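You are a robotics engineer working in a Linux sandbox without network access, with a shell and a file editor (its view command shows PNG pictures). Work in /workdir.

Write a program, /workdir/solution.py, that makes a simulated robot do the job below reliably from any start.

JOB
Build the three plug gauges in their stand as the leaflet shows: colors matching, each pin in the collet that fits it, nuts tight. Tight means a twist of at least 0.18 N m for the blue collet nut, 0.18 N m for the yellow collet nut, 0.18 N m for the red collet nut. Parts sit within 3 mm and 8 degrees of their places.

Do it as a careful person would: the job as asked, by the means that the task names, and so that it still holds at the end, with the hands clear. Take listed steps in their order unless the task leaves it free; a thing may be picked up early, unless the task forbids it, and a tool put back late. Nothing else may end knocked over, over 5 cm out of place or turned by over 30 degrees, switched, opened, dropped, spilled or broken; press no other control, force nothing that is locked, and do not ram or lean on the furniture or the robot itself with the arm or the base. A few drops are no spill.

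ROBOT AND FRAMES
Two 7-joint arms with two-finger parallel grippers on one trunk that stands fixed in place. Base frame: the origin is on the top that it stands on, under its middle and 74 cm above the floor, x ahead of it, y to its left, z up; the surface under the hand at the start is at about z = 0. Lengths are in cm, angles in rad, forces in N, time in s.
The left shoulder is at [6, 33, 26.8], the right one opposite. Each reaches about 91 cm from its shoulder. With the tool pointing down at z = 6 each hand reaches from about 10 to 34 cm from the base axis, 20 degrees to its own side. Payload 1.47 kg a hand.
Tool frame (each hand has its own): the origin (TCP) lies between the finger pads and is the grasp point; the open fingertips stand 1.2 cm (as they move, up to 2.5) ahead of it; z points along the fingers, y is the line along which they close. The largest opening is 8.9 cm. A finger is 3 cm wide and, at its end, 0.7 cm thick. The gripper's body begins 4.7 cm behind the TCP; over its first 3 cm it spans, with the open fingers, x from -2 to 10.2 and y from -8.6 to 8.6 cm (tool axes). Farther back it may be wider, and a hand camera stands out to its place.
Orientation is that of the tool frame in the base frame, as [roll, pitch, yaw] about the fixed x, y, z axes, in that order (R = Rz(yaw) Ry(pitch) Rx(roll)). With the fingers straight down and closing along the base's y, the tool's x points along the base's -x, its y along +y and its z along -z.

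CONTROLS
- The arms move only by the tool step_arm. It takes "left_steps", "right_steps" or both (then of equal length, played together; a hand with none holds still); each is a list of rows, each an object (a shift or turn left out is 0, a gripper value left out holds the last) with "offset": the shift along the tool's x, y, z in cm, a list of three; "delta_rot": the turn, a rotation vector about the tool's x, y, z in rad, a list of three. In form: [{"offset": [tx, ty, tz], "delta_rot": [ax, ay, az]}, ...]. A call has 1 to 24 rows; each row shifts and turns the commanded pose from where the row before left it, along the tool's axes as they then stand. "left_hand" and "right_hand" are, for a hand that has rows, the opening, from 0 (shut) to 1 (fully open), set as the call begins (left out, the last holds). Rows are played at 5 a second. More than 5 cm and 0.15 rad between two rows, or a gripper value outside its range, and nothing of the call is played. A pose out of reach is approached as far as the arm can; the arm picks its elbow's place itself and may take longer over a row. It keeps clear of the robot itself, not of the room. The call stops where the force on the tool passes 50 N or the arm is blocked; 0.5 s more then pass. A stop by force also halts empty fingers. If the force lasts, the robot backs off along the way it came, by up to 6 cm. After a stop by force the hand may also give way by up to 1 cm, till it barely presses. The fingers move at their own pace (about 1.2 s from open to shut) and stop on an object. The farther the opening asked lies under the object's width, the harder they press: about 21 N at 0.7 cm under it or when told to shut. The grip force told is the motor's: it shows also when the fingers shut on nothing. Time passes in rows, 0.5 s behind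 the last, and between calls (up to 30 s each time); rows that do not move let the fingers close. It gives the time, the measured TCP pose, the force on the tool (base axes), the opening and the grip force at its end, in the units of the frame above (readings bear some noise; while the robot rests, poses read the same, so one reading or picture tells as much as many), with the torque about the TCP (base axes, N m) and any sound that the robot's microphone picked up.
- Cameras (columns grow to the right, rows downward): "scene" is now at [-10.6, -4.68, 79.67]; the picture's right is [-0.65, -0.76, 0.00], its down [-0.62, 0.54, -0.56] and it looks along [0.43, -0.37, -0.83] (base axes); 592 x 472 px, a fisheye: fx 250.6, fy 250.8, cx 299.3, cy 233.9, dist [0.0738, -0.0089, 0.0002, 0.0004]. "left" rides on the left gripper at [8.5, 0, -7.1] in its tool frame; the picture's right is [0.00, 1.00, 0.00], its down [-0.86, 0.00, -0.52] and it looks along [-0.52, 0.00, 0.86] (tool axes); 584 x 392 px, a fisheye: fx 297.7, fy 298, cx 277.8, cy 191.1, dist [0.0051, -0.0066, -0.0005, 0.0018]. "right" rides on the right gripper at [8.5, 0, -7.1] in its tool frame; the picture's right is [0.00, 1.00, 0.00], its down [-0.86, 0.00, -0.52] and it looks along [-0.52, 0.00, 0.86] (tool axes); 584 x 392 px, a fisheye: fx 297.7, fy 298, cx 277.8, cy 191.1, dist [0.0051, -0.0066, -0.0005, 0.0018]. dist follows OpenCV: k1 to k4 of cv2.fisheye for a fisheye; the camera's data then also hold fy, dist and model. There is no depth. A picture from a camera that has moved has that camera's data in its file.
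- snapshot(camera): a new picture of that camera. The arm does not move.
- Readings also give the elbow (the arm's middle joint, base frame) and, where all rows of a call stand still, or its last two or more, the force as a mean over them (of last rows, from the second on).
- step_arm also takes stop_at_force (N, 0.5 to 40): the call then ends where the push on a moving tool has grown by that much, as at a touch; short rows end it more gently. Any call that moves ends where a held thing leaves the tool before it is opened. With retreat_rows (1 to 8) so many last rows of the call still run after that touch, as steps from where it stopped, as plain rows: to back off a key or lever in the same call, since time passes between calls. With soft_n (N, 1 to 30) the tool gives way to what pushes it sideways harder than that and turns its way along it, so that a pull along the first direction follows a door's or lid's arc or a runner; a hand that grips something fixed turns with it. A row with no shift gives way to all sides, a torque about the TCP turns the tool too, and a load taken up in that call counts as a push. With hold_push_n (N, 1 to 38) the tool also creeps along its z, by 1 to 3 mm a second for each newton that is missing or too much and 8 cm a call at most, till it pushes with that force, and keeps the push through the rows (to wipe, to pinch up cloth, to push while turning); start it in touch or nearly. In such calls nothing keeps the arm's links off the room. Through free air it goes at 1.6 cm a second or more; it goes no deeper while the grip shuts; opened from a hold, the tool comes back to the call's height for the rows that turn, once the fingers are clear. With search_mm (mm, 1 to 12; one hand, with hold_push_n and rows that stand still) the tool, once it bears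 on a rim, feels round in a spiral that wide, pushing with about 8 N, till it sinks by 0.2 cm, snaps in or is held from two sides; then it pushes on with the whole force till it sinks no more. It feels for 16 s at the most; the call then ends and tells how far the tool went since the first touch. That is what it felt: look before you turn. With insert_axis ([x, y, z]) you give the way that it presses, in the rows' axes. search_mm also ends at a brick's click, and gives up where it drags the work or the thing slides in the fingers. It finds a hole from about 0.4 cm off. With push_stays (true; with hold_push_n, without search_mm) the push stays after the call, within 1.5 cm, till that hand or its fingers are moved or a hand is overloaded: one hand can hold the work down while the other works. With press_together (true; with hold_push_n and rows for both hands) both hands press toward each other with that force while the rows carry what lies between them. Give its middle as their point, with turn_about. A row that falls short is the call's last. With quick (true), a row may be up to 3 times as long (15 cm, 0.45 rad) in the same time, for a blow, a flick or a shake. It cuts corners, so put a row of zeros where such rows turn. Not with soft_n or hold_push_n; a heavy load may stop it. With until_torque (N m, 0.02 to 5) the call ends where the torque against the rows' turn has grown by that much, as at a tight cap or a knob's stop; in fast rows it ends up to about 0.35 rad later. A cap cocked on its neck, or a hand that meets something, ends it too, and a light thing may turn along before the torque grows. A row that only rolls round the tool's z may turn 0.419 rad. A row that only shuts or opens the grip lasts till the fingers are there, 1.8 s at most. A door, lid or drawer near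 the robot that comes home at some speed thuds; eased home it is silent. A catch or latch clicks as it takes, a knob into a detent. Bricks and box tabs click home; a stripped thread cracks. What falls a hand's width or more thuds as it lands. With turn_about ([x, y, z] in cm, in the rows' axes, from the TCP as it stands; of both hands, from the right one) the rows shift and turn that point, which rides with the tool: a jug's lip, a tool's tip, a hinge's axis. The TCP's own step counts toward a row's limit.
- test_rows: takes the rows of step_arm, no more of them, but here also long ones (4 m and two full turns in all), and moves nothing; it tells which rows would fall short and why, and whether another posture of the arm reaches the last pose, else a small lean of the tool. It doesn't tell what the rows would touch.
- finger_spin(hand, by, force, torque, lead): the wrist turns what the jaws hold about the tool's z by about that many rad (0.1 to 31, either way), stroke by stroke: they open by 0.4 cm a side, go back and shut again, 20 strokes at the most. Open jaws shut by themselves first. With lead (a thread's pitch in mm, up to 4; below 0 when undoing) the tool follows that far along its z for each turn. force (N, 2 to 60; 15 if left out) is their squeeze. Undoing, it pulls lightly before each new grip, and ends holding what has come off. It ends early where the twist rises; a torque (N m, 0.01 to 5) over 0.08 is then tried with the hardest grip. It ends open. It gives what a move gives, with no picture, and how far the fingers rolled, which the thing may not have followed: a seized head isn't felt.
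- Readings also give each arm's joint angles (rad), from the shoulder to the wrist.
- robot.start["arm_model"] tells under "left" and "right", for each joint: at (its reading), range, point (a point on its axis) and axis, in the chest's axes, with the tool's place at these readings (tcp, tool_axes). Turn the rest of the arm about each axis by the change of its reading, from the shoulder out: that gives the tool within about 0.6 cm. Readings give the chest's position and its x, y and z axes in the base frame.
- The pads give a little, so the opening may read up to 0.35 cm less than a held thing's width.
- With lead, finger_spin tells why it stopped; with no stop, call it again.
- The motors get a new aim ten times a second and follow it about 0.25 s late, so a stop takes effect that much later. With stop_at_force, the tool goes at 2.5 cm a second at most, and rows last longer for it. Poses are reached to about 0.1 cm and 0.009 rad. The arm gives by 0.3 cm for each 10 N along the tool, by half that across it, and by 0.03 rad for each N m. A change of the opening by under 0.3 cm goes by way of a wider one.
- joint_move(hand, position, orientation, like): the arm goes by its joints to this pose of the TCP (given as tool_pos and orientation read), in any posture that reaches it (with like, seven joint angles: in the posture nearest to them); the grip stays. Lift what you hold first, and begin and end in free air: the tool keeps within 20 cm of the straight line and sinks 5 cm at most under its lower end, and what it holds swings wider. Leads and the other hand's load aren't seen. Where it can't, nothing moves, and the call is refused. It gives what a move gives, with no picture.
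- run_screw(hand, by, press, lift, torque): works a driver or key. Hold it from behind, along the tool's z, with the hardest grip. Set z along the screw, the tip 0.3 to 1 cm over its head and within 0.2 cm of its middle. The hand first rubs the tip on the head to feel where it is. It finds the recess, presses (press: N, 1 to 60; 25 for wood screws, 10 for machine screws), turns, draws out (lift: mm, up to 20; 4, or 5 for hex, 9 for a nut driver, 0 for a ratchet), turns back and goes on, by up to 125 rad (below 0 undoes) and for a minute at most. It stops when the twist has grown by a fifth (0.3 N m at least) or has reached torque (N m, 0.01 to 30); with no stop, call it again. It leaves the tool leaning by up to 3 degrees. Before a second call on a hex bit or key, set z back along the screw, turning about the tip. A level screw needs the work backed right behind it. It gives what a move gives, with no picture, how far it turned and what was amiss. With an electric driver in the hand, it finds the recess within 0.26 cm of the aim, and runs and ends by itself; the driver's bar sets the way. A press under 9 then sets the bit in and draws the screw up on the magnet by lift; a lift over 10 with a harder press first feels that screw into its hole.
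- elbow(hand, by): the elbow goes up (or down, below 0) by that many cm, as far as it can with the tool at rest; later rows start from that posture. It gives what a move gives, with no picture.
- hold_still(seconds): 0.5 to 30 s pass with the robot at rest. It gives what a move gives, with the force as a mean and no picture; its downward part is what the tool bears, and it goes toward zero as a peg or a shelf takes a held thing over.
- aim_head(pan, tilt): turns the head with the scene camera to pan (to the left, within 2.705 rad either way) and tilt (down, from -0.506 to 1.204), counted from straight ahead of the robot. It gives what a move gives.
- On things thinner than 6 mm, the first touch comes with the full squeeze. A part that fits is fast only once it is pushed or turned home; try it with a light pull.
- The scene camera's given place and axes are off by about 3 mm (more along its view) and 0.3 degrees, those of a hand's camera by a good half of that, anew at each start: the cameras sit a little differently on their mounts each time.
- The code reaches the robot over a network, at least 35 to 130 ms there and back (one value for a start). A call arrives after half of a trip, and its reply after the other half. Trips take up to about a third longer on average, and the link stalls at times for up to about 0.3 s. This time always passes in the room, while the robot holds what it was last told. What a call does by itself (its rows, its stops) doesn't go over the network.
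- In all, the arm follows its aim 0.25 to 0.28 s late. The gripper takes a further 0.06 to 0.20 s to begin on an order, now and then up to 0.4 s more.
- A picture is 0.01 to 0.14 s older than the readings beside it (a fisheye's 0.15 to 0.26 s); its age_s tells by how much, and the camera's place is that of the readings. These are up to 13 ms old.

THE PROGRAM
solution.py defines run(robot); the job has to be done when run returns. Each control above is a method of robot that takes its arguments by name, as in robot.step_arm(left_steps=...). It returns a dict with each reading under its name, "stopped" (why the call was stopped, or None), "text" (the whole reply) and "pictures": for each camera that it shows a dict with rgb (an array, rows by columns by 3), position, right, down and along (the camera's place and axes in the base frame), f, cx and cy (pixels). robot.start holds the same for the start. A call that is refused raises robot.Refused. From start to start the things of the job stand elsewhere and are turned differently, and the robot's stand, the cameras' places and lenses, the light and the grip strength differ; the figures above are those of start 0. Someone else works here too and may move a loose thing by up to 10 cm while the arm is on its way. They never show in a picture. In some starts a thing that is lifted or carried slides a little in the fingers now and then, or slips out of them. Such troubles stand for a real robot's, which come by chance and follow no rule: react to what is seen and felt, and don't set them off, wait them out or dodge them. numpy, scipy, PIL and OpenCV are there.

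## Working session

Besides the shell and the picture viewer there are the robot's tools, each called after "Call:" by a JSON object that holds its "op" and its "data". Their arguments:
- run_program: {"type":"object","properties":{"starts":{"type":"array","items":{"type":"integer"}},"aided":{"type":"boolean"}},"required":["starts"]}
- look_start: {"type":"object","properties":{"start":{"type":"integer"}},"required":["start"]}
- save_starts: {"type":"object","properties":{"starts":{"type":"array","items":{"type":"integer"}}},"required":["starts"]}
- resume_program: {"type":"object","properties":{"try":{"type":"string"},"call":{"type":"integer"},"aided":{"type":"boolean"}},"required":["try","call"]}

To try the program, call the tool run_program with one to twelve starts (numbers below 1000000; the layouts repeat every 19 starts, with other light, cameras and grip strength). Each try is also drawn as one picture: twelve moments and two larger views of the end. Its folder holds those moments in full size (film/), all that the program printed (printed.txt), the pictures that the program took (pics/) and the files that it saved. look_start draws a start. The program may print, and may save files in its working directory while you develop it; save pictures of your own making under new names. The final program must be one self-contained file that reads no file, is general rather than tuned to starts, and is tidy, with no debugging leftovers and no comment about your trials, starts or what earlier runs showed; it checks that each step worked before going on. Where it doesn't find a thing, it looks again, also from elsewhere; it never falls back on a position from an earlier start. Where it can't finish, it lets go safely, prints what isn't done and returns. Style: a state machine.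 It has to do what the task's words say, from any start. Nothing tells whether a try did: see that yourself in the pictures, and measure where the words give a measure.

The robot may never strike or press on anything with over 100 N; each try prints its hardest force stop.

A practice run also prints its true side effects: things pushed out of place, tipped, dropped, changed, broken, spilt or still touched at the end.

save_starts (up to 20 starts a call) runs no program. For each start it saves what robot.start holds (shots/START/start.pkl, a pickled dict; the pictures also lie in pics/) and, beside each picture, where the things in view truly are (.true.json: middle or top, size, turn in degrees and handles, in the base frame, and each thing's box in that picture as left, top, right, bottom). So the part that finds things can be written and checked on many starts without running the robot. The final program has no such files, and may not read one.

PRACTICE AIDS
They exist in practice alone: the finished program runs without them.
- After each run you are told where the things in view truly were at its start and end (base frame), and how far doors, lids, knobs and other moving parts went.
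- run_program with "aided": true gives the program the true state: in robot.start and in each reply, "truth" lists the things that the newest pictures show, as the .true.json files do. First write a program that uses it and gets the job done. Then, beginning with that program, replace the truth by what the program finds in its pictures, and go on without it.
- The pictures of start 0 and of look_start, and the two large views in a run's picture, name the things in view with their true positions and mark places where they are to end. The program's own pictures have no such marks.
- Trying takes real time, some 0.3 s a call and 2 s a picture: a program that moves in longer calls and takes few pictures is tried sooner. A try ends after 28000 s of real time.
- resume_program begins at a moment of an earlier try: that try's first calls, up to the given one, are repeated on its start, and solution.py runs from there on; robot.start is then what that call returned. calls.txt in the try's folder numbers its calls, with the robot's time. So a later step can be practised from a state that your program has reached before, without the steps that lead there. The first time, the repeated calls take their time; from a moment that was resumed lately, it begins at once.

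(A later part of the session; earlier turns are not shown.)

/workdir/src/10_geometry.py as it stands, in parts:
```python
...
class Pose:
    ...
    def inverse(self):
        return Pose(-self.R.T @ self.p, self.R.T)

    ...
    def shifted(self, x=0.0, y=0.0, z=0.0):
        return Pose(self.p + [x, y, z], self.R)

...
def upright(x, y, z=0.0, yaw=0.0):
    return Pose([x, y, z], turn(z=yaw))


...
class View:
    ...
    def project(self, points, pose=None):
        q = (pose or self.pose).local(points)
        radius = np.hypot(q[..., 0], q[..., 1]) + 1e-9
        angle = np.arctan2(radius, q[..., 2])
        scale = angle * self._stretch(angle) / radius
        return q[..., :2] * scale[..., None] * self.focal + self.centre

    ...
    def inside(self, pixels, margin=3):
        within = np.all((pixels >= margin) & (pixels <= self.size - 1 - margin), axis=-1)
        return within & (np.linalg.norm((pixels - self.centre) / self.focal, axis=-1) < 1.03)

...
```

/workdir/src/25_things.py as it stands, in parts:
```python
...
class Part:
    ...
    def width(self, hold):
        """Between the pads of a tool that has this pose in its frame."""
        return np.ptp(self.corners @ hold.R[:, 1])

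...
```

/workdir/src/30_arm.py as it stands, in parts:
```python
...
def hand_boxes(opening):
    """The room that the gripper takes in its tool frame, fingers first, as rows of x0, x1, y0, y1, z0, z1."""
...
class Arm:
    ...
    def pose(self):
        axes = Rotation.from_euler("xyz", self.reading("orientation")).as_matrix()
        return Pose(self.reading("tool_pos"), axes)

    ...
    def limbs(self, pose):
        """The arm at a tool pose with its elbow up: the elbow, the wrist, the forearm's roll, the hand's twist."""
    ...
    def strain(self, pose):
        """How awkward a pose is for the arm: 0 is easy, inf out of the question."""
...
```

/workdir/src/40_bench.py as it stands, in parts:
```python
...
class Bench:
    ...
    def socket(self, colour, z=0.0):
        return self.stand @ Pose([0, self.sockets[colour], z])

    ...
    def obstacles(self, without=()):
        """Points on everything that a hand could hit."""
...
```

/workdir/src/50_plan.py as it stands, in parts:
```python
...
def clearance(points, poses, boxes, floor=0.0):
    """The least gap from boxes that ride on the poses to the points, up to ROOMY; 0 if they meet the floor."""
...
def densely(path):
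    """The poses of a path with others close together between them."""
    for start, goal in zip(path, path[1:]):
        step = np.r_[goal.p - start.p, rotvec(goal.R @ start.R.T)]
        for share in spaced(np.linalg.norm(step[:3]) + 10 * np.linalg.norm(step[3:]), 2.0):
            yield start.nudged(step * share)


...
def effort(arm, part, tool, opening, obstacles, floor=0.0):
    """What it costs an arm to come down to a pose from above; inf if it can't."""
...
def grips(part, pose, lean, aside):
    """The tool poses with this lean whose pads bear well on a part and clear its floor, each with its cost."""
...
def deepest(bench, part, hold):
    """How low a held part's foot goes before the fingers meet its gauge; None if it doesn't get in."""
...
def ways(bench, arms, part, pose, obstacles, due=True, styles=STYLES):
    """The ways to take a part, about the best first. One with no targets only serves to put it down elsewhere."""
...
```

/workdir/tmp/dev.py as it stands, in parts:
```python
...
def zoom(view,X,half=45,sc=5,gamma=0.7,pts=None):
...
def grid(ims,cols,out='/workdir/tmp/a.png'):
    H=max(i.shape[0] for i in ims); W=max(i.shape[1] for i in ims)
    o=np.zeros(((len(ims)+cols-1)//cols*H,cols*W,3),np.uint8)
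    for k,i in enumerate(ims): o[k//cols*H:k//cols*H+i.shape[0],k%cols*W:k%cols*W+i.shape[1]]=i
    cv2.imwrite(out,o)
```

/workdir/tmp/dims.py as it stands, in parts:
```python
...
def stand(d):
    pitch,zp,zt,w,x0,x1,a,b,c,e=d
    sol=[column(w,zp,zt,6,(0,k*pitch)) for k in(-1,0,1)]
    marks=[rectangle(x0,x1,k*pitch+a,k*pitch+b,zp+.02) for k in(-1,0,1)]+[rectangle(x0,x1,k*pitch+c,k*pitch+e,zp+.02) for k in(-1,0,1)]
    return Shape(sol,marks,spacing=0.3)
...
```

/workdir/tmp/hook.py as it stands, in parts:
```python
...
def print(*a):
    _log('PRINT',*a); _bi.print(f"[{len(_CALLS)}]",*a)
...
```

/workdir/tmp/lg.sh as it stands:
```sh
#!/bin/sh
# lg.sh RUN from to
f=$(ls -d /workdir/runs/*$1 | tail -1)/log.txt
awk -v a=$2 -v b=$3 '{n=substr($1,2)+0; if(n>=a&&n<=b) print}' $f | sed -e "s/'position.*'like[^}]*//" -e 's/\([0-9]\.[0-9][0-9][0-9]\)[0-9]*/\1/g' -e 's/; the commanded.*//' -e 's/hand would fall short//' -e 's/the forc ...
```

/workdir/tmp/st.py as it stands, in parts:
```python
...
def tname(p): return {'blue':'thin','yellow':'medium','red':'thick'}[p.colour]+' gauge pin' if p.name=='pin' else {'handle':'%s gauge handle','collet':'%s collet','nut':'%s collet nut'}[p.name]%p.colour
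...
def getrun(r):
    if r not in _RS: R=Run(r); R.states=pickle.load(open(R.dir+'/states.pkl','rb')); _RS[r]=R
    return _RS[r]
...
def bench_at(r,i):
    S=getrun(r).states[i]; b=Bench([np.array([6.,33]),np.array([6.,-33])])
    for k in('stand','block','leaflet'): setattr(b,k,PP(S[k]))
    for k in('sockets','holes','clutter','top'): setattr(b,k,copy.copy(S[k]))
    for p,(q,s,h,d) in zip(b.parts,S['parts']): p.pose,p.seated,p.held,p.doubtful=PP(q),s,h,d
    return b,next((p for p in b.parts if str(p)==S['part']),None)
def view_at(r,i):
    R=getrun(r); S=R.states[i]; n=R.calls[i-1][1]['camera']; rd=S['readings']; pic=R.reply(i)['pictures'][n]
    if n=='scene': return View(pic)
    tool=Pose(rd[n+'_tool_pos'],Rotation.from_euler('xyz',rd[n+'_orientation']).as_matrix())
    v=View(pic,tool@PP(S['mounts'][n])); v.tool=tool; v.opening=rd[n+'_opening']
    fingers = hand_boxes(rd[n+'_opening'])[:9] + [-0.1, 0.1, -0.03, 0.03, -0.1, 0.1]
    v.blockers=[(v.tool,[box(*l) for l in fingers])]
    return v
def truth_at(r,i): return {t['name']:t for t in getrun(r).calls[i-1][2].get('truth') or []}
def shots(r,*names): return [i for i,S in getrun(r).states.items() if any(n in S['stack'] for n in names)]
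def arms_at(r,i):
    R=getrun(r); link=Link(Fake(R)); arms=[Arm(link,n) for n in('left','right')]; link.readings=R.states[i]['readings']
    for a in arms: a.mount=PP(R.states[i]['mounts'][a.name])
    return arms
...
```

Call:
{"op": "run_program", "data": {"starts": [60,63,64,67,69,70,72,73,75,76], "aided": true}}

```text
start 60: the program ran to its end; ended at 3808 s after 2289 calls; force stops 0; side effects: none; picture: runs/019_start60/film.png
truly, at the start (base frame, cm): blue gauge handle middle [34.4, 17.9, 4.1], turned -10.0 degrees; blue collet middle [28.7, 5.1, 1.5], turned -25.0 degrees; thin gauge pin middle [27.6, -29.0, 3.7], turned -125.0 degrees; yellow gauge handle middle [31.0, -1.4, 4.1], turned -98.0 degrees; yellow collet middle [35.6, 26.8, 1.5], turned -64.0 degrees; medium gauge pin middle [32.8, -21.6, 3.7], turned -125.0 degrees; red gauge handle middle [2.5, 8.2, 4.1], turned -116.0 degrees; red collet middle [27.4, 33.3, 1.5], turned 97.0 degrees; thick gauge pin middle [30.2, -25.3, 3.7], turned -125.0 degrees; blue collet nut middle [34.2, 5.4, 1.2], turned 141.0 degrees; yellow collet nut middle [1.4, -16.0, 1.2], turned -103.0 degrees; red collet nut middle [30.0, -11.3, 1.2], turned -135.0 degrees; leaflet middle [55.3, -11.7, 13.3], turned -88.0 degrees; mug middle [57.5, 40.0, 4.8], turned 50.0 degrees; pin block middle [30.2, -25.3, 1.3], turned -125.0 degrees; calculator middle [56.5, -47.0, 1.0], turned -104.0 degrees
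truly, at the end (base frame, cm): blue gauge handle middle [21.5, 3.0, 5.3], turned -90.0 degrees; blue collet middle [21.5, 3.0, 8.9], turned 120.0 degrees; thin gauge pin middle [26.2, -22.6, 1.8], turned -133.0 degrees; yellow gauge handle middle [21.5, -5.0, 5.3], turned -91.0 degrees; medium gauge pin middle [21.5, -5.0, 10.4], turned 15.0 degrees; red gauge handle middle [21.5, -13.0, 5.3], turned -91.0 degrees; thick gauge pin middle [21.5, -13.0, 10.4], turned -121.0 degrees; blue collet nut middle [38.2, 2.1, 1.2], turned 26.0 degrees; yellow collet nut middle [21.5, -5.0, 9.5], turned -96.0 degrees; red collet nut middle [21.5, -13.0, 9.5], turned -99.0 degrees; pin block middle [30.2, -25.4, 1.3], turned -125.0 degrees; mug middle [57.5, 40.0, 4.8], turned 50.0 degrees; calculator middle [56.5, -47.0, 1.0], turned -104.0 degrees
DROP blue handle [26.62  8.63  5.29]
[86] carry (blue handle): dropped on purpose
DROP blue collet [24.27 16.86  7.94]
[413] carry (blue collet): dropped on purpose
DROP blue pin [ 26.63 -23.73   4.85]
[629] carry (blue pin): dropped on purpose
[774] approach (blue pin): it is not where it was
[1045] examine (blue pin): it is nowhere to be seen
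[1239] approach (blue pin): it is not where it was
[1493] approach (blue pin): it is not where it was
DROP red nut [ 30.   -11.27   9.11]
[1794] carry (red nut): dropped on purpose
[1875] grasp (red nut): the fingers meet something on the way down
[1956] grasp (red nut): the fingers meet something on the way down
[2038] grasp (red nut): the fingers meet something on the way down
[2122] grasp (red nut): the fingers meet something on the way down
[2289] Not done: the blue pin is not in its place; the blue nut is not in its place
[2289] t 3807.6 cpu 461

start 63: the program ran to its end; ended at 1305 s after 797 calls; force stops 0; side effects: none; picture: runs/019_start63/film.png
truly, at the start (base frame, cm): blue gauge handle middle [34.8, -5.9, 4.1], turned -14.0 degrees; blue collet middle [36.1, -10.5, 1.5], turned -174.0 degrees; thin gauge pin middle [28.8, -41.3, 3.7], turned -86.0 degrees; yellow gauge handle middle [29.4, -7.5, 4.1], turned 134.0 degrees; yellow collet middle [28.8, 25.5, 1.5], turned 137.0 degrees; medium gauge pin middle [28.2, -32.3, 3.7], turned -86.0 degrees; red gauge handle middle [39.7, 5.9, 4.1], turned -133.0 degrees; red collet middle [31.7, 7.2, 1.5], turned 69.0 degrees; thick gauge pin middle [28.5, -36.8, 3.7], turned -86.0 degrees; blue collet nut middle [28.0, -50.7, 1.2], turned -144.0 degrees; yellow collet nut middle [38.4, -23.6, 1.2], turned 108.0 degrees; red collet nut middle [40.3, -31.1, 1.2], turned 25.0 degrees; leaflet middle [54.5, -2.3, 13.3], turned -86.0 degrees; calculator middle [56.5, -47.0, 1.0], turned -104.0 degrees; pin block middle [28.5, -36.8, 1.3], turned -86.0 degrees
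truly, at the end (base frame, cm): blue gauge handle middle [21.5, 3.0, 5.3], turned 150.0 degrees; blue collet middle [21.5, 3.0, 8.8], turned 29.0 degrees; thin gauge pin middle [21.5, 3.0, 10.4], turned -165.0 degrees; yellow gauge handle middle [21.5, -5.0, 5.3], turned -92.0 degrees; yellow collet middle [21.5, -5.0, 8.8], turned 132.0 degrees; medium gauge pin middle [21.5, -5.0, 10.4], turned -140.0 degrees; red gauge handle middle [21.5, -13.0, 5.3], turned -31.0 degrees; red collet middle [21.5, -13.0, 8.8], turned 70.0 degrees; thick gauge pin middle [21.5, -13.0, 10.4], turned -92.0 degrees; blue collet nut middle [21.5, 3.0, 9.5], turned 41.0 degrees; yellow collet nut middle [21.5, -5.0, 9.5], turned 80.0 degrees; red collet nut middle [21.5, -13.0, 9.5], turned 138.0 degrees; pin block middle [28.5, -36.8, 1.3], turned -86.0 degrees; mug middle [57.5, 40.0, 4.8], turned 50.0 degrees; calculator middle [56.5, -47.0, 1.0], turned -104.0 degrees
DROP red handle [36.61  2.48  3.24]
[156] carry (red handle): dropped on purpose
DROP blue collet [27.58 -2.72  8.55]
[252] carry (blue collet): dropped on purpose
[303] carry (blue collet): it does not sit in the fingers as it should
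DROP yellow pin [ 24.06 -15.4   11.71]
[501] carry (yellow pin): dropped on purpose
DROP blue nut [ 24.53 -44.29   5.38]
[629] carry (blue nut): dropped on purpose
[797] All three gauges are built and their nuts are tight.
[797] t 1305.1 cpu 99

start 64: the program ran to its end; ended at 2721 s after 1678 calls; force stops 0; side effects: none; picture: runs/019_start64/film.png
truly, at the start (base frame, cm): blue gauge handle middle [19.6, 26.5, 4.1], turned -155.0 degrees; blue collet middle [20.3, 4.3, 1.5], turned -145.0 degrees; thin gauge pin middle [43.3, -23.3, 3.7], turned -79.0 degrees; yellow gauge handle middle [16.3, -0.3, 4.1], turned -14.0 degrees; yellow collet middle [35.7, 12.6, 1.5], turned 50.0 degrees; medium gauge pin middle [41.5, -14.4, 3.7], turned -79.0 degrees; red gauge handle middle [27.9, 26.3, 4.1], turned -144.0 degrees; red collet middle [43.9, 4.9, 1.5], turned 10.0 degrees; thick gauge pin middle [42.4, -18.8, 3.7], turned -79.0 degrees; blue collet nut middle [31.9, -24.7, 1.2], turned 124.0 degrees; yellow collet nut middle [13.2, -7.1, 1.2], turned 22.0 degrees; red collet nut middle [42.5, -5.6, 1.2], turned 57.0 degrees; pin block middle [42.4, -18.8, 1.3], turned -79.0 degrees; leaflet middle [59.8, 2.1, 13.3], turned -90.0 degrees; mug middle [62.5, 40.0, 4.8], turned 50.0 degrees
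truly, at the end (base frame, cm): blue gauge handle middle [26.5, 3.0, 5.3], turned -150.0 degrees; blue collet middle [26.5, 3.0, 8.9], turned -155.0 degrees; thin gauge pin middle [31.0, -3.8, 3.2], turned 17.0 degrees; yellow gauge handle middle [26.5, -5.0, 5.3], turned 88.0 degrees; medium gauge pin middle [26.5, -5.0, 10.4], turned 134.0 degrees; red gauge handle middle [26.5, -13.0, 5.3], turned 151.0 degrees; red collet middle [26.5, -12.9, 8.8], turned -149.0 degrees; thick gauge pin middle [26.5, -12.9, 10.4], turned -74.0 degrees; blue collet nut middle [31.9, -24.7, 1.2], turned 124.0 degrees; yellow collet nut middle [26.5, -5.0, 9.5], turned 128.0 degrees; red collet nut middle [26.5, -13.0, 9.5], turned 101.0 degrees; pin block middle [42.4, -18.8, 1.3], turned -79.0 degrees; mug middle [62.5, 40.0, 4.8], turned 50.0 degrees
DROP yellow handle [16.31 -0.39  3.25]
[136] carry (yellow handle): dropped on purpose
[179] approach (yellow handle): it is not where it was
DROP blue collet [22.45  4.25 11.27]
[402] carry (blue collet): dropped on purpose
DROP blue pin [30.77 -3.77  9.67]
[568] carry (blue pin): dropped on purpose
[851] examine (blue pin): it is nowhere to be seen
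[1131] examine (blue pin): it is nowhere to be seen
[1401] examine (blue pin): it is nowhere to be seen
DROP yellow nut [26.59 -4.79 15.25]
[1546] carry (yellow nut): dropped on purpose
[1678] Not done: the blue pin is not in its place; the blue nut is not in its place
[1678] t 2720.7 cpu 221

start 67: the program ran to its end; ended at 1458 s after 874 calls; force stops 0; side effects: none; picture: runs/019_start67/film.png
truly, at the start (base frame, cm): blue gauge handle middle [30.4, 23.9, 4.1], turned -26.0 degrees; blue collet middle [34.9, 6.0, 1.5], turned -93.0 degrees; thin gauge pin middle [29.0, -34.2, 3.7], turned -115.0 degrees; yellow gauge handle middle [14.6, 12.7, 4.1], turned -57.0 degrees; yellow collet middle [14.3, 17.5, 1.5], turned 38.0 degrees; medium gauge pin middle [32.8, -26.0, 3.7], turned -115.0 degrees; red gauge handle middle [28.9, 13.8, 4.1], turned 107.0 degrees; red collet middle [38.4, 26.2, 1.5], turned 125.0 degrees; thick gauge pin middle [30.9, -30.1, 3.7], turned -115.0 degrees; blue collet nut middle [40.2, -23.5, 1.2], turned 53.0 degrees; yellow collet nut middle [36.4, -12.9, 1.2], turned -20.0 degrees; red collet nut middle [25.6, -47.7, 1.2], turned 91.0 degrees; leaflet middle [60.3, 0.8, 13.3], turned -91.0 degrees; pin block middle [30.9, -30.1, 1.3], turned -115.0 degrees; mug middle [62.5, 40.0, 4.8], turned 50.0 degrees
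truly, at the end (base frame, cm): blue gauge handle middle [26.5, 3.0, 5.3], turned 148.0 degrees; thin gauge pin middle [26.5, 3.0, 10.4], turned 11.0 degrees; yellow gauge handle middle [26.5, -5.0, 5.3], turned 30.0 degrees; medium gauge pin middle [26.5, -5.0, 10.4], turned -105.0 degrees; red gauge handle middle [26.5, -13.0, 5.3], turned 150.0 degrees; red collet middle [26.5, -13.0, 8.8], turned -59.0 degrees; thick gauge pin middle [26.5, -12.9, 10.4], turned -120.0 degrees; blue collet nut middle [26.5, 3.0, 9.5], turned 111.0 degrees; yellow collet nut middle [26.5, -5.0, 9.5], turned -174.0 degrees; red collet nut middle [26.5, -13.0, 9.5], turned 116.0 degrees; pin block middle [30.9, -30.0, 1.3], turned -115.0 degrees; mug middle [62.5, 40.0, 4.8], turned 50.0 degrees
DROP yellow handle [21.37  2.75  5.6 ]
[141] carry (yellow handle): dropped on purpose
DROP yellow collet [16.25 13.95  3.04]
[360] carry (yellow collet): dropped on purpose
DROP yellow pin [ 29.86 -15.74  10.5 ]
[529] carry (yellow pin): dropped on purpose
DROP blue nut [31.79 -7.62 12.02]
[652] carry (blue nut): dropped on purpose
[874] All three gauges are built and their nuts are tight.
[874] t 1458.0 cpu 115

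start 69: the program ran to its end; ended at 1910 s after 1054 calls; force stops 0; side effects: none; picture: runs/019_start69/film.png
truly, at the start (base frame, cm): blue gauge handle middle [22.2, 31.7, 4.1], turned -166.0 degrees; blue collet middle [15.1, 16.2, 1.5], turned -15.0 degrees; thin gauge pin middle [37.5, -23.5, 3.7], turned -119.0 degrees; yellow gauge handle middle [38.7, 10.3, 4.1], turned -57.0 degrees; yellow collet middle [27.6, 26.8, 1.5], turned 61.0 degrees; medium gauge pin middle [41.8, -15.6, 3.7], turned -119.0 degrees; red gauge handle middle [37.9, -0.1, 4.1], turned 27.0 degrees; red collet middle [31.6, 10.5, 1.5], turned -111.0 degrees; thick gauge pin middle [39.7, -19.5, 3.7], turned -119.0 degrees; blue collet nut middle [36.5, -40.7, 1.2], turned -123.0 degrees; yellow collet nut middle [36.7, -5.9, 1.2], turned -35.0 degrees; red collet nut middle [25.3, -35.2, 1.2], turned -94.0 degrees; pin block middle [39.7, -19.5, 1.3], turned -119.0 degrees; leaflet middle [59.9, 5.7, 13.3], turned -88.0 degrees
truly, at the end (base frame, cm): blue gauge handle middle [26.5, 3.0, 5.3], turned 150.0 degrees; thin gauge pin middle [26.5, 3.0, 10.4], turned -152.0 degrees; yellow gauge handle middle [26.5, -5.0, 5.3], turned 28.0 degrees; medium gauge pin middle [26.5, -5.0, 10.4], turned 13.0 degrees; red gauge handle middle [26.5, -13.0, 5.3], turned 89.0 degrees; red collet middle [26.5, -13.0, 8.8], turned -106.0 degrees; thick gauge pin middle [26.5, -13.0, 10.4], turned -121.0 degrees; blue collet nut middle [26.5, 3.0, 9.5], turned -99.0 degrees; yellow collet nut middle [26.5, -5.0, 9.5], turned -14.0 degrees; red collet nut middle [26.5, -13.0, 9.5], turned 171.0 degrees; pin block middle [39.7, -19.7, 1.3], turned -119.0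 degrees; mug middle [62.5, 40.0, 4.8], turned 50.0 degrees
DROP blue handle [26.54  2.91  6.24]
[85] carry (blue handle): dropped on purpose
[184] grasp (blue handle): the right arm did not get there (stopped in row 7 (right hand): the held thing left the tool; the commanded pose is now the measured one)
DROP red collet [27.44 -7.58 12.23]
[471] carry (red collet): dropped on purpose
DROP blue pin [28.6  -1.99 11.6 ]
[625] carry (blue pin): dropped on purpose
DROP red nut [ 27.12 -27.64   4.43]
[883] carry (red nut): dropped on purpose
[936] carry (red nut): the right arm did not get there (stopped in row 11 (right hand): the held thing left the tool; the commanded pose is now the measured one)
[1054] All three gauges are built and their nuts are tight.
[1054] t 1910.1 cpu 193

start 70: the program ran to its end; ended at 2859 s after 1810 calls; force stops 0; side effects: none; picture: runs/019_start70/film.png
truly, at the start (base frame, cm): blue gauge handle middle [36.4, 0.7, 4.1], turned -159.0 degrees; blue collet middle [13.7, 25.6, 1.5], turned -145.0 degrees; thin gauge pin middle [33.2, -29.2, 3.7], turned -108.0 degrees; yellow gauge handle middle [42.7, 41.7, 4.1], turned -92.0 degrees; yellow collet middle [41.3, 32.6, 1.5], turned -9.0 degrees; medium gauge pin middle [35.9, -20.6, 3.7], turned -108.0 degrees; red gauge handle middle [31.7, 33.5, 4.1], turned -140.0 degrees; red collet middle [45.4, 16.5, 1.5], turned 59.0 degrees; thick gauge pin middle [34.5, -24.9, 3.7], turned -108.0 degrees; blue collet nut middle [39.1, 9.3, 1.2], turned -167.0 degrees; yellow collet nut middle [7.0, -10.1, 1.2], turned -27.0 degrees; red collet nut middle [16.6, -23.7, 1.2], turned -11.0 degrees; leaflet middle [59.9, 4.3, 13.3], turned -85.0 degrees; mug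 middle [62.5, 50.0, 4.8], turned 50.0 degrees; pin block middle [34.5, -24.9, 1.3], turned -108.0 degrees
truly, at the end (base frame, cm): blue gauge handle middle [26.5, 13.0, 5.3], turned -150.0 degrees; blue collet middle [26.5, 13.0, 8.9], turned 122.0 degrees; thin gauge pin middle [26.1, 7.4, 1.6], turned 91.0 degrees; yellow gauge handle middle [26.5, 5.0, 5.3], turned -30.0 degrees; medium gauge pin middle [26.5, 5.0, 10.4], turned 44.0 degrees; red gauge handle middle [26.5, -3.0, 5.3], turned -91.0 degrees; thick gauge pin middle [26.4, -3.0, 10.4], turned 73.0 degrees; blue collet nut middle [39.1, 9.3, 1.2], turned -167.0 degrees; yellow collet nut middle [26.5, 5.0, 9.5], turned 58.0 degrees; red collet nut middle [26.5, -3.0, 9.5], turned 161.0 degrees; pin block middle [34.5, -24.9, 1.3], turned -108.0 degrees; mug middle [62.5, 50.0, 4.8], turned 50.0 degrees
DROP blue handle [34.87  2.54  3.91]
[87] carry (blue handle): dropped on purpose
DROP blue collet [17.12 20.74  5.97]
[273] carry (blue collet): dropped on purpose
[385] approach (blue collet): the right arm did not get there (out of reach)
[392] survey: the right arm did not get there (out of reach)
DROP blue pin [27.37  6.99 11.8 ]
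[672] carry (blue pin): dropped on purpose
[956] examine (blue pin): it is nowhere to be seen
[1158] approach (blue pin): it is not where it was
[1234] approach (blue pin): it is not where it was
[1305] make_room (blue pin): no arm can take it
[1578] examine (blue pin): it is nowhere to be seen
[1810] Not done: the blue pin is not in its place; the blue nut is not in its place
[1810] t 2859.0 cpu 264

start 72: the program ran to its end; ended at 2824 s after 1772 calls; force stops 0; side effects: none; picture: runs/019_start72/film.png
truly, at the start (base frame, cm): blue gauge handle middle [13.6, 20.2, 4.1], turned -162.0 degrees; blue collet middle [20.7, 7.3, 1.5], turned 64.0 degrees; thin gauge pin middle [23.1, -32.0, 3.7], turned -111.0 degrees; yellow gauge handle middle [33.1, 24.0, 4.1], turned -7.0 degrees; yellow collet middle [20.2, 24.2, 1.5], turned 81.0 degrees; medium gauge pin middle [26.3, -23.5, 3.7], turned -111.0 degrees; red gauge handle middle [19.3, 17.3, 4.1], turned 36.0 degrees; red collet middle [44.6, 3.1, 1.5], turned -103.0 degrees; thick gauge pin middle [24.7, -27.7, 3.7], turned -111.0 degrees; blue collet nut middle [43.0, -7.7, 1.2], turned 70.0 degrees; yellow collet nut middle [54.6, -22.5, 1.2], turned -32.0 degrees; red collet nut middle [47.0, -26.1, 1.2], turned -73.0 degrees; mug middle [62.5, 45.0, 4.8], turned 50.0 degrees; leaflet middle [57.8, 10.8, 13.3], turned -89.0 degrees; pin block middle [24.7, -27.7, 1.3], turned -111.0 degrees
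truly, at the end (base frame, cm): blue gauge handle middle [26.5, 8.0, 5.3], turned 30.0 degrees; blue collet middle [26.5, 8.0, 8.8], turned 149.0 degrees; thin gauge pin middle [26.5, 8.0, 10.4], turned 60.0 degrees; yellow gauge handle middle [26.5, 0.0, 5.3], turned 30.0 degrees; yellow collet middle [-2.3, 26.8, 1.0], turned 65.0 degrees; medium gauge pin middle [26.3, -23.5, 3.7], turned -111.0 degrees; red gauge handle middle [34.2, 23.9, 1.2], turned 90.0 degrees; red collet middle [44.6, 3.1, 1.5], turned -103.0 degrees; thick gauge pin middle [24.7, -27.7, 3.7], turned -111.0 degrees; blue collet nut middle [26.5, 8.0, 9.5], turned 66.0 degrees; yellow collet nut middle [54.6, -22.5, 1.2], turned -32.0 degrees; red collet nut middle [47.0, -26.1, 1.2], turned -73.0 degrees; pin block middle [24.7, -27.7, 1.3], turned -111.0 degrees; mug middle [62.5, 45.0, 4.8], turned 50.0 degrees
DROP red handle [22.45  5.63 11.32]
[194] carry (red handle): dropped on purpose
DROP yellow collet [22.21 15.97  9.36]
[663] carry (yellow collet): dropped on purpose
[736] approach (yellow collet): the left arm did not get there (out of reach)
[739] survey: the left arm did not get there (out of reach)
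[820] make_room (yellow collet): no arm can take it
[898] make_room (yellow collet): no arm can take it
[976] make_room (yellow collet): no arm can take it
[1054] make_room (yellow collet): no arm can take it
[1132] make_room (yellow collet): no arm can take it
[1210] make_room (yellow collet): no arm can take it
[1288] make_room (yellow collet): no arm can take it
[1366] make_room (yellow collet): no arm can take it
DROP blue pin [ 26.86 -26.63   8.92]
[1446] carry (blue pin): dropped on purpose
[1522] approach (blue pin): it is not where it was
DROP blue nut [39.83 -4.56  3.31]
[1650] carry (blue nut): dropped on purpose
[1772] Not done: the red handle is not in its place; the yellow collet is not in its place; the red collet is not in its place; the yellow pin is not in its place; the red pin is not in its place; the yellow nut is not in its place; the red nut is not in its place
[1772] t 2823.8 cpu 355

start 73: the program ran to its end; ended at 3402 s after 2192 calls; force stops 0; side effects: none; picture: runs/019_start73/film.png
truly, at the start (base frame, cm): blue gauge handle middle [5.3, -8.2, 4.1], turned 37.0 degrees; blue collet middle [9.6, 9.3, 1.5], turned -164.0 degrees; thin gauge pin middle [36.6, -53.4, 3.7], turned -78.0 degrees; yellow gauge handle middle [37.6, -27.9, 4.1], turned -171.0 degrees; yellow collet middle [41.9, -20.6, 1.5], turned 46.0 degrees; medium gauge pin middle [34.7, -44.7, 3.7], turned -78.0 degrees; red gauge handle middle [28.5, 0.9, 4.1], turned 134.0 degrees; red collet middle [36.8, 1.3, 1.5], turned -21.0 degrees; thick gauge pin middle [35.7, -49.0, 3.7], turned -78.0 degrees; blue collet nut middle [26.7, -43.2, 1.2], turned -121.0 degrees; yellow collet nut middle [41.5, -63.2, 1.2], turned -164.0 degrees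; red collet nut middle [25.4, -66.4, 1.2], turned -119.0 degrees; leaflet middle [57.8, -24.5, 13.3], turned -83.0 degrees; pin block middle [35.7, -49.0, 1.3], turned -78.0 degrees; mug middle [62.5, 20.0, 4.8], turned 50.0 degrees
truly, at the end (base frame, cm): blue gauge handle middle [26.5, -17.0, 5.3], turned 90.0 degrees; blue collet middle [26.5, -17.0, 8.8], turned 151.0 degrees; thin gauge pin middle [26.5, -17.0, 10.4], turned -6.0 degrees; yellow gauge handle middle [26.5, -25.0, 5.3], turned -90.0 degrees; yellow collet middle [26.5, -25.0, 8.9], turned -134.0 degrees; medium gauge pin middle [25.8, -28.3, 1.7], turned 112.0 degrees; red gauge handle middle [25.3, -43.9, 1.2], turned -31.0 degrees; red collet middle [36.8, 1.3, 1.5], turned -21.0 degrees; thick gauge pin middle [35.6, -49.0, 3.7], turned -78.0 degrees; blue collet nut middle [26.5, -17.0, 9.5], turned -142.0 degrees; yellow collet nut middle [41.5, -63.2, 1.2], turned -164.0 degrees; red collet nut middle [25.4, -66.4, 1.2], turned -119.0 degrees; pin block middle [35.6, -49.0, 1.3], turned -78.0 degrees; leaflet middle [57.8, -24.5, 13.3], turned -83.0 degrees
DROP red handle [ 27.19 -31.15   9.3 ]
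[159] carry (red handle): dropped on purpose
[240] grasp (red handle): the fingers meet something on the way down
[322] grasp (red handle): the fingers meet something on the way down
[405] grasp (red handle): the fingers meet something on the way down
[486] grasp (red handle): the fingers meet something on the way down
[572] grasp (red handle): the fingers meet something on the way down
[657] grasp (red handle): the fingers meet something on the way down
[747] grasp (red handle): the fingers meet something on the way down
[833] grasp (red handle): the fingers meet something on the way down
[918] grasp (red handle): the fingers meet something on the way down
DROP yellow collet [ 30.02 -24.09  11.5 ]
[1035] carry (yellow collet): dropped on purpose
DROP yellow pin [ 28.13 -29.27  10.47]
[1202] carry (yellow pin): dropped on purpose
[1465] examine (yellow pin): it is nowhere to be seen
[1698] examine (yellow pin): it is nowhere to be seen
[1943] examine (yellow pin): it is nowhere to be seen
[2006] approach (blue nut): it is not where it was
[2077] make_room (blue nut): no arm can take it
[2192] Not done: the red handle is not in its place; the red collet is not in its place; the yellow pin is not in its place; the red pin is not in its place; the yellow nut is not in its place; the red nut is not in its place
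[2192] t 3401.8 cpu 370

start 75: the program ran to its end; ended at 2540 s after 1571 calls; force stops 0; side effects: pg nut blue on the floor; picture: runs/019_start75/film.png
truly, at the start (base frame, cm): blue gauge handle middle [34.9, -1.0, 4.1], turned -143.0 degrees; blue collet middle [44.7, 2.5, 1.5], turned 111.0 degrees; thin gauge pin middle [40.0, -25.3, 3.7], turned -88.0 degrees; yellow gauge handle middle [44.0, 35.1, 4.1], turned -69.0 degrees; yellow collet middle [19.7, 33.4, 1.5], turned -13.0 degrees; medium gauge pin middle [39.8, -16.3, 3.7], turned -88.0 degrees; red gauge handle middle [32.5, 33.4, 4.1], turned -64.0 degrees; red collet middle [39.3, 33.3, 1.5], turned -15.0 degrees; thick gauge pin middle [39.9, -20.8, 3.7], turned -88.0 degrees; blue collet nut middle [20.3, -29.0, 1.2], turned -43.0 degrees; yellow collet nut middle [32.4, -12.5, 1.2], turned 71.0 degrees; red collet nut middle [38.2, -8.4, 1.2], turned -71.0 degrees; mug middle [62.5, 50.0, 4.8], turned 50.0 degrees; leaflet middle [59.8, 2.2, 13.3], turned -96.0 degrees; pin block middle [39.9, -20.8, 1.3], turned -88.0 degrees
truly, at the end (base frame, cm): blue gauge handle middle [26.5, 13.0, 5.3], turned -150.0 degrees; blue collet middle [26.6, 13.0, 8.9], turned -30.0 degrees; thin gauge pin middle [26.6, 13.0, 10.4], turned -19.0 degrees; yellow gauge handle middle [26.5, 5.0, 5.3], turned -151.0 degrees; yellow collet middle [26.5, 5.0, 8.8], turned 61.0 degrees; medium gauge pin middle [26.5, 4.9, 10.4], turned -17.0 degrees; red gauge handle middle [26.5, -3.0, 5.3], turned 90.0 degrees; red collet middle [26.5, -3.0, 8.8], turned 162.0 degrees; thick gauge pin middle [26.5, -3.0, 10.4], turned 168.0 degrees; yellow collet nut middle [26.5, 5.0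, 9.5], turned -162.0 degrees; red collet nut middle [26.5, -3.0, 9.5], turned -168.0 degrees; pin block middle [39.9, -21.1, 1.3], turned -88.0 degrees; mug middle [62.5, 50.0, 4.8], turned 50.0 degrees
DROP red handle [27.84  5.61 11.35]
[155] carry (red handle): dropped on purpose
DROP yellow collet [26.42 25.66  6.35]
[329] carry (yellow collet): dropped on purpose
DROP red pin [30.26 -8.24  9.02]
[530] carry (red pin): dropped on purpose
[581] approach (red pin): it is not where it was
[665] approach (red pin): it is not where it was
DROP blue nut [23.31 -8.27 15.16]
[838] carry (blue nut): dropped on purpose
[945] make_room (blue nut): no arm can take it
[1185] examine (blue nut): it is nowhere to be seen
[1423] examine (blue nut): it is nowhere to be seen
[1571] Not done: the blue nut is not in its place
[1571] t 2539.6 cpu 219

start 76: the program ran to its end; ended at 1340 s after 813 calls; force stops 0; side effects: none; picture: runs/019_start76/film.png
truly, at the start (base frame, cm): blue gauge handle middle [37.7, -26.2, 4.1], turned -108.0 degrees; blue collet middle [33.5, -15.5, 1.5], turned -8.0 degrees; thin gauge pin middle [40.5, -58.3, 3.7], turned -70.0 degrees; yellow gauge handle middle [31.7, 20.6, 4.1], turned 147.0 degrees; yellow collet middle [27.3, 4.1, 1.5], turned 16.0 degrees; medium gauge pin middle [37.4, -49.9, 3.7], turned -70.0 degrees; red gauge handle middle [14.9, -21.6, 4.1], turned -127.0 degrees; red collet middle [38.1, -17.8, 1.5], turned 43.0 degrees; thick gauge pin middle [38.9, -54.1, 3.7], turned -70.0 degrees; blue collet nut middle [35.3, -41.2, 1.2], turned 55.0 degrees; yellow collet nut middle [7.8, -46.3, 1.2], turned 36.0 degrees; red collet nut middle [34.9, -34.8, 1.2], turned -89.0 degrees; pin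 block middle [38.9, -54.1, 1.3], turned -70.0 degrees; mug middle [62.5, 20.0, 4.8], turned 50.0 degrees; leaflet middle [59.1, -29.4, 13.3], turned -93.0 degrees; calculator middle [61.5, -67.0, 1.0], turned -104.0 degrees
truly, at the end (base frame, cm): blue gauge handle middle [26.5, -17.0, 5.3], turned -91.0 degrees; thin gauge pin middle [26.5, -16.9, 10.4], turned 131.0 degrees; yellow gauge handle middle [26.5, -25.0, 5.3], turned 30.0 degrees; yellow collet middle [26.5, -25.0, 8.8], turned 14.0 degrees; medium gauge pin middle [26.5, -25.0, 10.4], turned -165.0 degrees; red gauge handle middle [26.5, -33.0, 5.3], turned 90.0 degrees; red collet middle [26.5, -32.9, 8.8], turned -29.0 degrees; thick gauge pin middle [26.5, -32.9, 10.4], turned -74.0 degrees; blue collet nut middle [26.5, -17.0, 9.5], turned 137.0 degrees; yellow collet nut middle [26.5, -25.0, 9.5], turned -6.0 degrees; red collet nut middle [26.5, -33.0, 9.5], turned -159.0 degrees; pin block middle [38.9, -53.9, 1.3], turned -70.0 degrees; leaflet middle [59.1, -29.4, 13.3], turned -93.0 degrees
DROP yellow handle [30.65 12.22  3.21]
[120] carry (yellow handle): dropped on purpose
DROP red collet [ 31.69 -26.04  10.57]
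[338] carry (red collet): dropped on purpose
DROP blue pin [ 30.24 -27.83  10.3 ]
[438] carry (blue pin): dropped on purpose
DROP yellow nut [ 11.13 -49.6    4.06]
[649] carry (yellow nut): dropped on purpose
[813] All three gauges are built and their nuts are tight.
[813] t 1339.8 cpu 107
```

```bash
cd /workdir; W=175 tmp/lg.sh 019_start73 215 245 | grep -v "true\|step_arm {'.*_hand"; echo; W=175 tmp/lg.sh 019_start60 1850 1876 | grep -v "true\|step_arm {'.*_hand"; echo;  W=175 tmp/lg.sh 019_start72 194 640 | grep "plan\|identify\|hold \|SET_\|test\|INSERT" | cut -c1-140 | awk '!(/test/ && n++>12)' | head -70
```

```text
[218] EXAMINE red handle right t=312.5
[231]    identify True [ 25.28 -43.91   1.19] yaw -122 tilt 90
[231] APPROACH red handle right t=335.6
[233]    plan right [ 24.44 -45.27   2.68] yaw -2.13 lean -0.00 hold [0.   1.49 5.7 ] -1.57 cpu 2.6
[235]    refine 0.963 [ 25.33 -43.88   1.19] yaw -122 tilt 90
[238]    refine 0.753 [ 25.35 -43.9    1.19] yaw -122 tilt 90
[238] GRASP red handle right t=345.7
[240]    step_arm {'stop_at_force': 6} [24.54, -45.3, 4.62] F [0.2, -0.2, 2.2] o 4.54 0.1 stopped in row 4 (right hand): TOUCH
[240] PRINT grasp (red handle): the fingers meet something on the way down
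[240] RECOVER red handle right t=348.9
[241] SURVEY red handle right t=351.1

[1853] EXAMINE red nut right t=2988.3
[1866]    identify True [ 27.16 -19.82   1.58] yaw 154 tilt 90
[1866] APPROACH red nut right t=3014.7
[1868]    plan right [ 26.93 -19.71   3.04] yaw 2.68 lean 0.00 hold [-0.    1.47  1.37] -1.57 cpu 4.2
[1870]    refine 0.753 [ 27.17 -19.82   1.58] yaw 154 tilt 90
[1873]    refine 0.710 [ 27.17 -19.8    1.58] yaw 155 tilt 90
[1873] GRASP red nut right t=3027.9
[1875]    step_arm {'stop_at_force': 6} [26.91, -19.64, 4.66] F [-0.3, -0.6, 2.1] o 4.94 0.6 stopped in row 5 (right hand): TOUCH
[1875] PRINT grasp (red nut): the fingers meet something on the way down
[1875] RECOVER red nut right t=3031.9
[1876] SURVEY red nut right t=3034.2

[254]    identify True [18.33  3.57  1.19] yaw -103 tilt 90
[256]    test left : row 8, 9 (row 8: the arm is stretched; short by 0.1 cm and 0.07 rad; no clear posture reaches the last
[258]    plan left [18.09  2.55  2.92] yaw 1.34 lean -0.25 hold [0.   1.73 5.14] 1.32 cpu 4.1
[270]    hold [0.01 1.67 5.16] lean 1.311 [0.8  0.8  0.21 0.19 0.21 0.19 0.24 0.19]
[271]    test left : row 6, 7 (row 6: the arm is stretched; short by 1.7 cm and 0.035 rad; no clear posture reaches the las
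[272]    test left : row 4, 5, 6 (row 4: the arm is stretched; short by 0.3 cm and 0.035 rad; no clear posture reaches the 
[273]    test left : row 6, 7 (row 6: the arm is stretched; short by 1.7 cm and 0.035 rad; no clear posture reaches the las
[274]    test left : row 4, 5, 6 (row 4: the arm is stretched; short by 0.3 cm and 0.035 rad; no clear posture reaches the 
[275]    test left : row 5, 6, 7 (row 5: the arm is stretched; short by 0.1 cm and 0.07 rad; no clear posture reaches the l
[276]    test left : row 4, 5, 6 (row 4: the arm is stretched; short by 0.3 cm and 0.035 rad; no clear posture reaches the 
[277]    test left : row 5, 6, 7 (row 5: the arm is stretched; short by 0.1 cm and 0.262 rad; no clear posture reaches the 
[278]    test left : row 4, 5, 6 (row 4: the arm is stretched; short by 0.8 cm and 0.105 rad; no clear posture reaches the 
[278] SET_DOWN red handle left t=394.9
[298]    identify True [36.14 21.91  1.19] yaw -0 tilt 90
[300]    test left : row 10, 11 (row 10: the arm is stretched; short by 0.1 cm and 0.07 rad; no clear posture reaches the l
[302]    plan left [36.74 21.91  2.68] yaw 3.13 lean 0.00 hold [0.   1.49 4.7 ] 1.57 cpu 4.9
[314]    hold [0.   1.61 4.7 ] lean 1.566 [0.87 0.89 0.49 0.25 0.08 0.14 0.18 0.16]
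[314] SET_DOWN red handle left t=455.2
[334]    identify True [34.07 23.93  1.19] yaw -1 tilt 90
[336]    test left : row 10, 11 (row 10: the arm is stretched; short by 0.2 cm and 0.052 rad; no clear posture reaches the 
[338]    plan left [34.67 23.93  2.68] yaw 3.13 lean -0.00 hold [0.   1.49 4.7 ] 1.57 cpu 4.9
[352]    hold [0.   1.41 4.7 ] lean 1.566 [0.88 0.87 0.53 0.29 0.1  0.14 0.19 0.18]
[352] SET_DOWN red handle left t=512.7
[372]    identify True [34.05 24.01  1.19] yaw -0 tilt 90
[374]    test left : row 10, 11 (row 10: the arm is stretched; short by 0.2 cm and 0.052 rad; no clear posture reaches the 
[376]    plan left [34.65 24.01  2.68] yaw 3.14 lean -0.00 hold [0.   1.49 4.7 ] 1.57 cpu 5.5
[389]    hold [0.   1.48 4.73] lean 1.573 [0.88 0.88 0.52 0.27 0.16 0.13 0.17 0.2 ]
[389] SET_DOWN red handle left t=569.2
[409]    identify True [34.11 23.99  1.19] yaw -0 tilt 90
[411]    test left : row 10, 11 (row 10: the arm is stretched; short by 0.1 cm and 0.07 rad; no clear posture reaches the l
[413]    plan left [34.71 23.99  2.68] yaw 3.14 lean 0.00 hold [0.   1.49 4.7 ] 1.57 cpu 5.3
[427]    hold [0.   1.58 4.76] lean 1.548 [0.8  0.81 0.43 0.33 0.26 0.1  0.17 0.18]
[427] SET_DOWN red handle left t=627.0
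[447]    identify True [34.14 24.08  1.19] yaw -0 tilt 90
[451]    plan left [34.74 24.08  2.68] yaw 3.14 lean 0.00 hold [0.   1.49 4.7 ] 1.57 cpu 5.8
[464]    hold [0.01 1.5  4.76] lean 1.568 [0.89 0.89 0.5  0.27 0.13 0.17 0.21 0.21]
[464] SET_DOWN red handle left t=684.1
[484]    identify True [34.04 24.05  1.19] yaw 0 tilt 90
[488]    plan left [34.64 24.05  2.68] yaw -3.14 lean 0.00 hold [0.   1.49 4.7 ] 1.57 cpu 5.3
[500]    hold [0.01 1.45 4.59] lean 1.567 [0.85 0.86 0.87 0.5  0.11 0.15 0.21 0.22]
[500] SET_DOWN red handle left t=740.2
[520]    identify True [34.01 23.96  1.19] yaw 0 tilt 90
[524]    plan left [34.61 23.96  2.68] yaw -3.14 lean -0.00 hold [0.   1.49 4.7 ] 1.57 cpu 3.8
[537]    hold [0.   1.41 4.65] lean 1.570 [0.89 0.9  0.52 0.34 0.08 0.12 0.2  0.2 ]
[537] SET_DOWN red handle left t=794.9
[557]    identify True [34.03 24.01  1.19] yaw -0 tilt 90
[561]    plan left [34.63 24.01  2.68] yaw 3.14 lean -0.00 hold [0.   1.49 4.7 ] 1.57 cpu 4.4
[575]    hold [0.01 1.49 4.74] lean 1.570 [0.81 0.81 0.49 0.18 0.13 0.15 0.21 0.21]
[575] SET_DOWN red handle left t=851.9
[597]    identify True [16.26 -4.45  0.96] yaw -91 tilt 83
[602]    plan left [16.24 -5.96  3.04] yaw 1.56 lean -0.50 hold [0.   1.89 3.18] 0.95 cpu 4.2
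[616]    hold [-0.    1.87  3.09] lean 0.953 [0.85 0.77 0.17 0.2  0.23 0.12 0.11 0.06]
[618] INSERT blue collet left t=922.4
[620]    hold [0.   2.01 3.27] lean 0.989 [0.6  0.65 0.68 0.72 0.64 0.27 0.35 0.38]
```

```bash
cd /workdir; cat > tmp/t44.py <<'E'
exec(open('/workdir/tmp/st.py').read())
r='019_start72'; b,part=bench_at(r,336) if 336 in getrun(r).states else bench_at(r,341 if 341 in getrun(r).states else [i for i in getrun(r).states if i>336][0]); arms=arms_at(r,334)
print(part,part.pose.p,b.stand.p,b.sockets)
ob=b.obstacles(without=[part])
for k,w in enumerate(ways(b,arms,part,part.pose,ob)):
    h=w.pose.inverse()@w.tool
    if k<14 or (w.targets and k<200): print('  ',round(w.cost,1),w.arm.name,w.tool.p,round(w.tool.yaw,2),round(w.tool.lean,2),'hold',round(h.lean,2),round(w.opening,1),[round((t@h).yaw,2) for t in w.targets])
    if k>200: break
for lean in (-.5,.5,.75):
  for c,tool in grips(part,part.pose,lean,0):
    h=part.pose.inverse()@tool
    if abs(h.lean)>1.3 or part.width(h)>5: continue
    print(lean,round(h.lean,2),'depth',deepest(b,part,h),[round(effort(a,part,tool,4.2,ob),1) for a in arms])
    for yaw in np.arange(6)*np.pi/3:
        t=b.socket('red',1.2)@upright(0,0,0,yaw)@h
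        print('    ',round(t.yaw,2),[round(a.strain(t),1) for a in arms],round(clearance(ob,densely([t,t.shifted(z=14)]),hand_boxes(4.2)),2),[np.round(a.limbs(t)[2:],1) for a in arms])
E
python3 tmp/t44.py | sed 's/np.float64//g' | cut -c1-150
```

```text
red handle [29.967 23.977  1.19 ] [26.5   -0.003  0.   ] {'blue': 8.0, 'yellow': 0.0, 'red': -8.0}
   18.9 left [36.031 23.91   2.895] 3.13 -0.25 hold 1.32 4.5 [(-0.53)]
   19.3 left [35.109 23.92   2.924] 3.13 -0.25 hold 1.32 4.5 [(-0.53)]
   20.9 left [36.031 23.91   2.895] 3.13 -0.25 hold 1.32 3.5 [(-0.53)]
   21.3 left [35.109 23.92   2.924] 3.13 -0.25 hold 1.32 3.5 [(-0.53)]
   22.3 left [34.667 23.925  2.68 ] 3.13 0.0 hold 1.57 4.5 []
   23.8 left [36.856 23.901  2.891] 3.13 -0.25 hold 1.32 4.5 [(-0.53)]
   24.1 left [35.109 23.92   2.924] 3.13 -0.25 hold 1.32 4.5 []
   24.2 left [34.067 23.932  1.673] 1.56 0.0 hold 0.21 8.9 []
   24.3 left [33.667 23.936  2.68 ] 3.13 0.0 hold 1.57 4.5 []
   24.3 left [34.667 23.925  2.68 ] 3.13 0.0 hold 1.57 3.5 []
   24.3 left [35.667 23.914  2.68 ] 3.13 0.0 hold 1.57 4.5 []
   24.5 left [34.224 23.93   2.924] 3.13 0.25 hold 1.82 4.5 []
   24.8 right [36.115 23.909  3.007] -0.01 0.5 hold -1.07 4.5 [(2.62)]
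   24.8 left [34.065 23.738  1.949] 1.56 -0.25 hold -0.04 8.9 []
   25.8 left [36.856 23.901  2.891] 3.13 -0.25 hold 1.32 3.5 [(-0.53)]
   26.8 right [36.115 23.909  3.007] -0.01 0.5 hold -1.07 3.5 [(2.62)]
   30.4 right [36.698 23.903  3.031] -0.01 0.5 hold -1.07 4.5 [(2.62)]
   32.4 right [36.698 23.903  3.031] -0.01 0.5 hold -1.07 3.5 [(2.62)]
-0.5 1.07 depth 1.2 [(0.5), (4.2)]
     1.57 [inf, inf] 0.0 [array([ 2.3, -2.9]), array([ 0.3, -2.9])]
     2.62 [inf, inf] 0.0 [array([2.1, 2.8]), array([ 1. , -2.8])]
     -2.62 [(1.2), inf] 0.0 [array([0.9, 2.6]), array([ 2.3, -2.9])]
     -1.57 [inf, inf] 0.43 [array([0.3, 2.8]), array([1.7, 2.9])]
     -0.53 [inf, inf] 0.43 [array([ 0.4, -2.8]), array([0.7, 2.8])]
     0.52 [(1.2), inf] 0.0 [array([ 1. , -2.6]), array([0.2, 3. ])]
0.5 -1.07 depth 1.2 [(inf), (4.0)]
     -1.57 [inf, 0.0] 0.0 [array([2.3, 0.3]), array([0.3, 0.2])]
     -0.53 [inf, 0.0] 0.0 [array([ 2.1, -0.3]), array([1. , 0.4])]
     0.52 [0.0, inf] 0.0 [array([ 0.9, -0.5]), array([2.3, 0.2])]
     1.57 [(2.0), (2.5)] 0.0 [array([ 0.3, -0.3]), array([ 1.7, -0.3])]
     2.62 [(1.9), 0.0] 0.0 [array([0.4, 0.4]), array([ 0.7, -0.4])]
     -2.62 [0.0, 0.0] 0.0 [array([1. , 0.5]), array([ 0.2, -0.1])]
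0.75 -0.82 depth 1.2 [(inf), (inf)]
     -1.57 [inf, 0.0] 0.0 [array([2.1, 0.5]), array([0.3, 0.3])]
     -0.53 [inf, 0.0] 0.0 [array([ 1.9, -0.6]), array([0.9, 0.5])]
     0.52 [0.0, inf] 0.0 [array([ 0.8, -0.6]), array([2.3, 0.5])]
     1.57 [(1.3), (2.7)] 0.0 [array([ 0.2, -0.3]), array([ 1.7, -0.6])]
     2.62 [(1.1), 0.0] 0.52 [array([0.3, 0.3]), array([ 0.7, -0.5])]
     -2.62 [0.0, 0.0] 0.0 [array([0.9, 0.7]), array([ 0.2, -0.1])]
```

```bash
cd /workdir; cat > tmp/t45.py <<'E'
exec(open('/workdir/tmp/st.py').read())
ims=[]
for r,name,i0,i1 in (('019_start60','blue pin',629,1045),('019_start64','blue pin',568,851),('019_start70','blue pin',672,956),('019_start73','yellow pin',1202,1465)):
    R=getrun(r); I=[i for i in shots(r,'examine') if i0<i<=i1]; n=0
    for i in I:
        b,part=bench_at(r,i); t=truth_at(r,i).get(tname(part)); v=view_at(r,i)
        if t and np.linalg.norm(v.pose.p-t['centre'])<30 and v.inside(v.project(np.array(t['centre'])),20) and n<6:
            n+=1; im=zoom(v,t['centre'],65,2); cv2.putText(im,f'{r[-2:]} {i}',(2,14),0,.5,(0,255,0),1); ims.append(im)
    print(r,t,I)
    ims+= [np.zeros_like(ims[0])]*(6-n)
grid(ims,6)
E
python3 tmp/t45.py | cut -c1-400
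```

```text
019_start60 {'name': 'thin gauge pin', 'centre': [26.5, -23.6, 3.2], 'size': [0.8, 0.8, 6.4], 'yaw': -105.0, 'tilt': 0, 'foot_top_z': [0.0, 6.4]} [691, 695, 700, 704, 708, 713, 717, 722, 729, 734, 738, 744, 749, 753, 759, 764, 768, 839, 843, 847, 851, 856, 860, 864, 869, 876, 881, 885, 891, 896, 900, 905, 910, 914, 919, 925, 930, 934, 938, 943, 950, 954, 960, 964, 968, 972, 977, 981, 986, 990, 995
019_start64 {'name': 'thin gauge pin', 'centre': [31.0, -3.8, 3.2], 'size': [0.8, 0.8, 6.4], 'yaw': 17.0, 'tilt': 0, 'foot_top_z': [0.0, 6.4]} [631, 636, 640, 644, 649, 653, 660, 665, 669, 673, 677, 681, 687, 692, 696, 703, 708, 712, 717, 722, 726, 731, 737, 742, 747, 752, 756, 760, 764, 769, 776, 780, 784, 788, 793, 797, 802, 806, 811, 817, 822, 829, 833, 838, 842, 846, 851]
019_start70 {'name': 'thin gauge pin', 'centre': [26.1, 7.4, 1.6], 'size': [0.8, 0.8, 6.4], 'yaw': 91.0, 'tilt': 90, 'foot_top_z': [1.1, 2.1]} [734, 739, 743, 750, 755, 759, 763, 767, 772, 779, 784, 788, 795, 800, 804, 809, 815, 820, 824, 828, 833, 840, 844, 848, 852, 857, 861, 866, 870, 875, 881, 886, 893, 897, 902, 906, 910, 915, 919, 923, 928, 935, 939, 943, 947, 951, 956]
019_start73 {'name': 'medium gauge pin', 'centre': [25.8, -28.3, 1.7], 'size': [1.0, 1.0, 6.4], 'yaw': 112.0, 'tilt': 90, 'foot_top_z': [1.0, 2.4]} [1265, 1269, 1274, 1278, 1283, 1288, 1292, 1296, 1301, 1305, 1309, 1314, 1319, 1324, 1328, 1333, 1338, 1343, 1348, 1352, 1357, 1364, 1368, 1374, 1378, 1382, 1386, 1391, 1399, 1406, 1411, 1415, 1420, 1424, 1430, 1434, 1442, 1446, 1451, 1456, 1461, 1465]
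```

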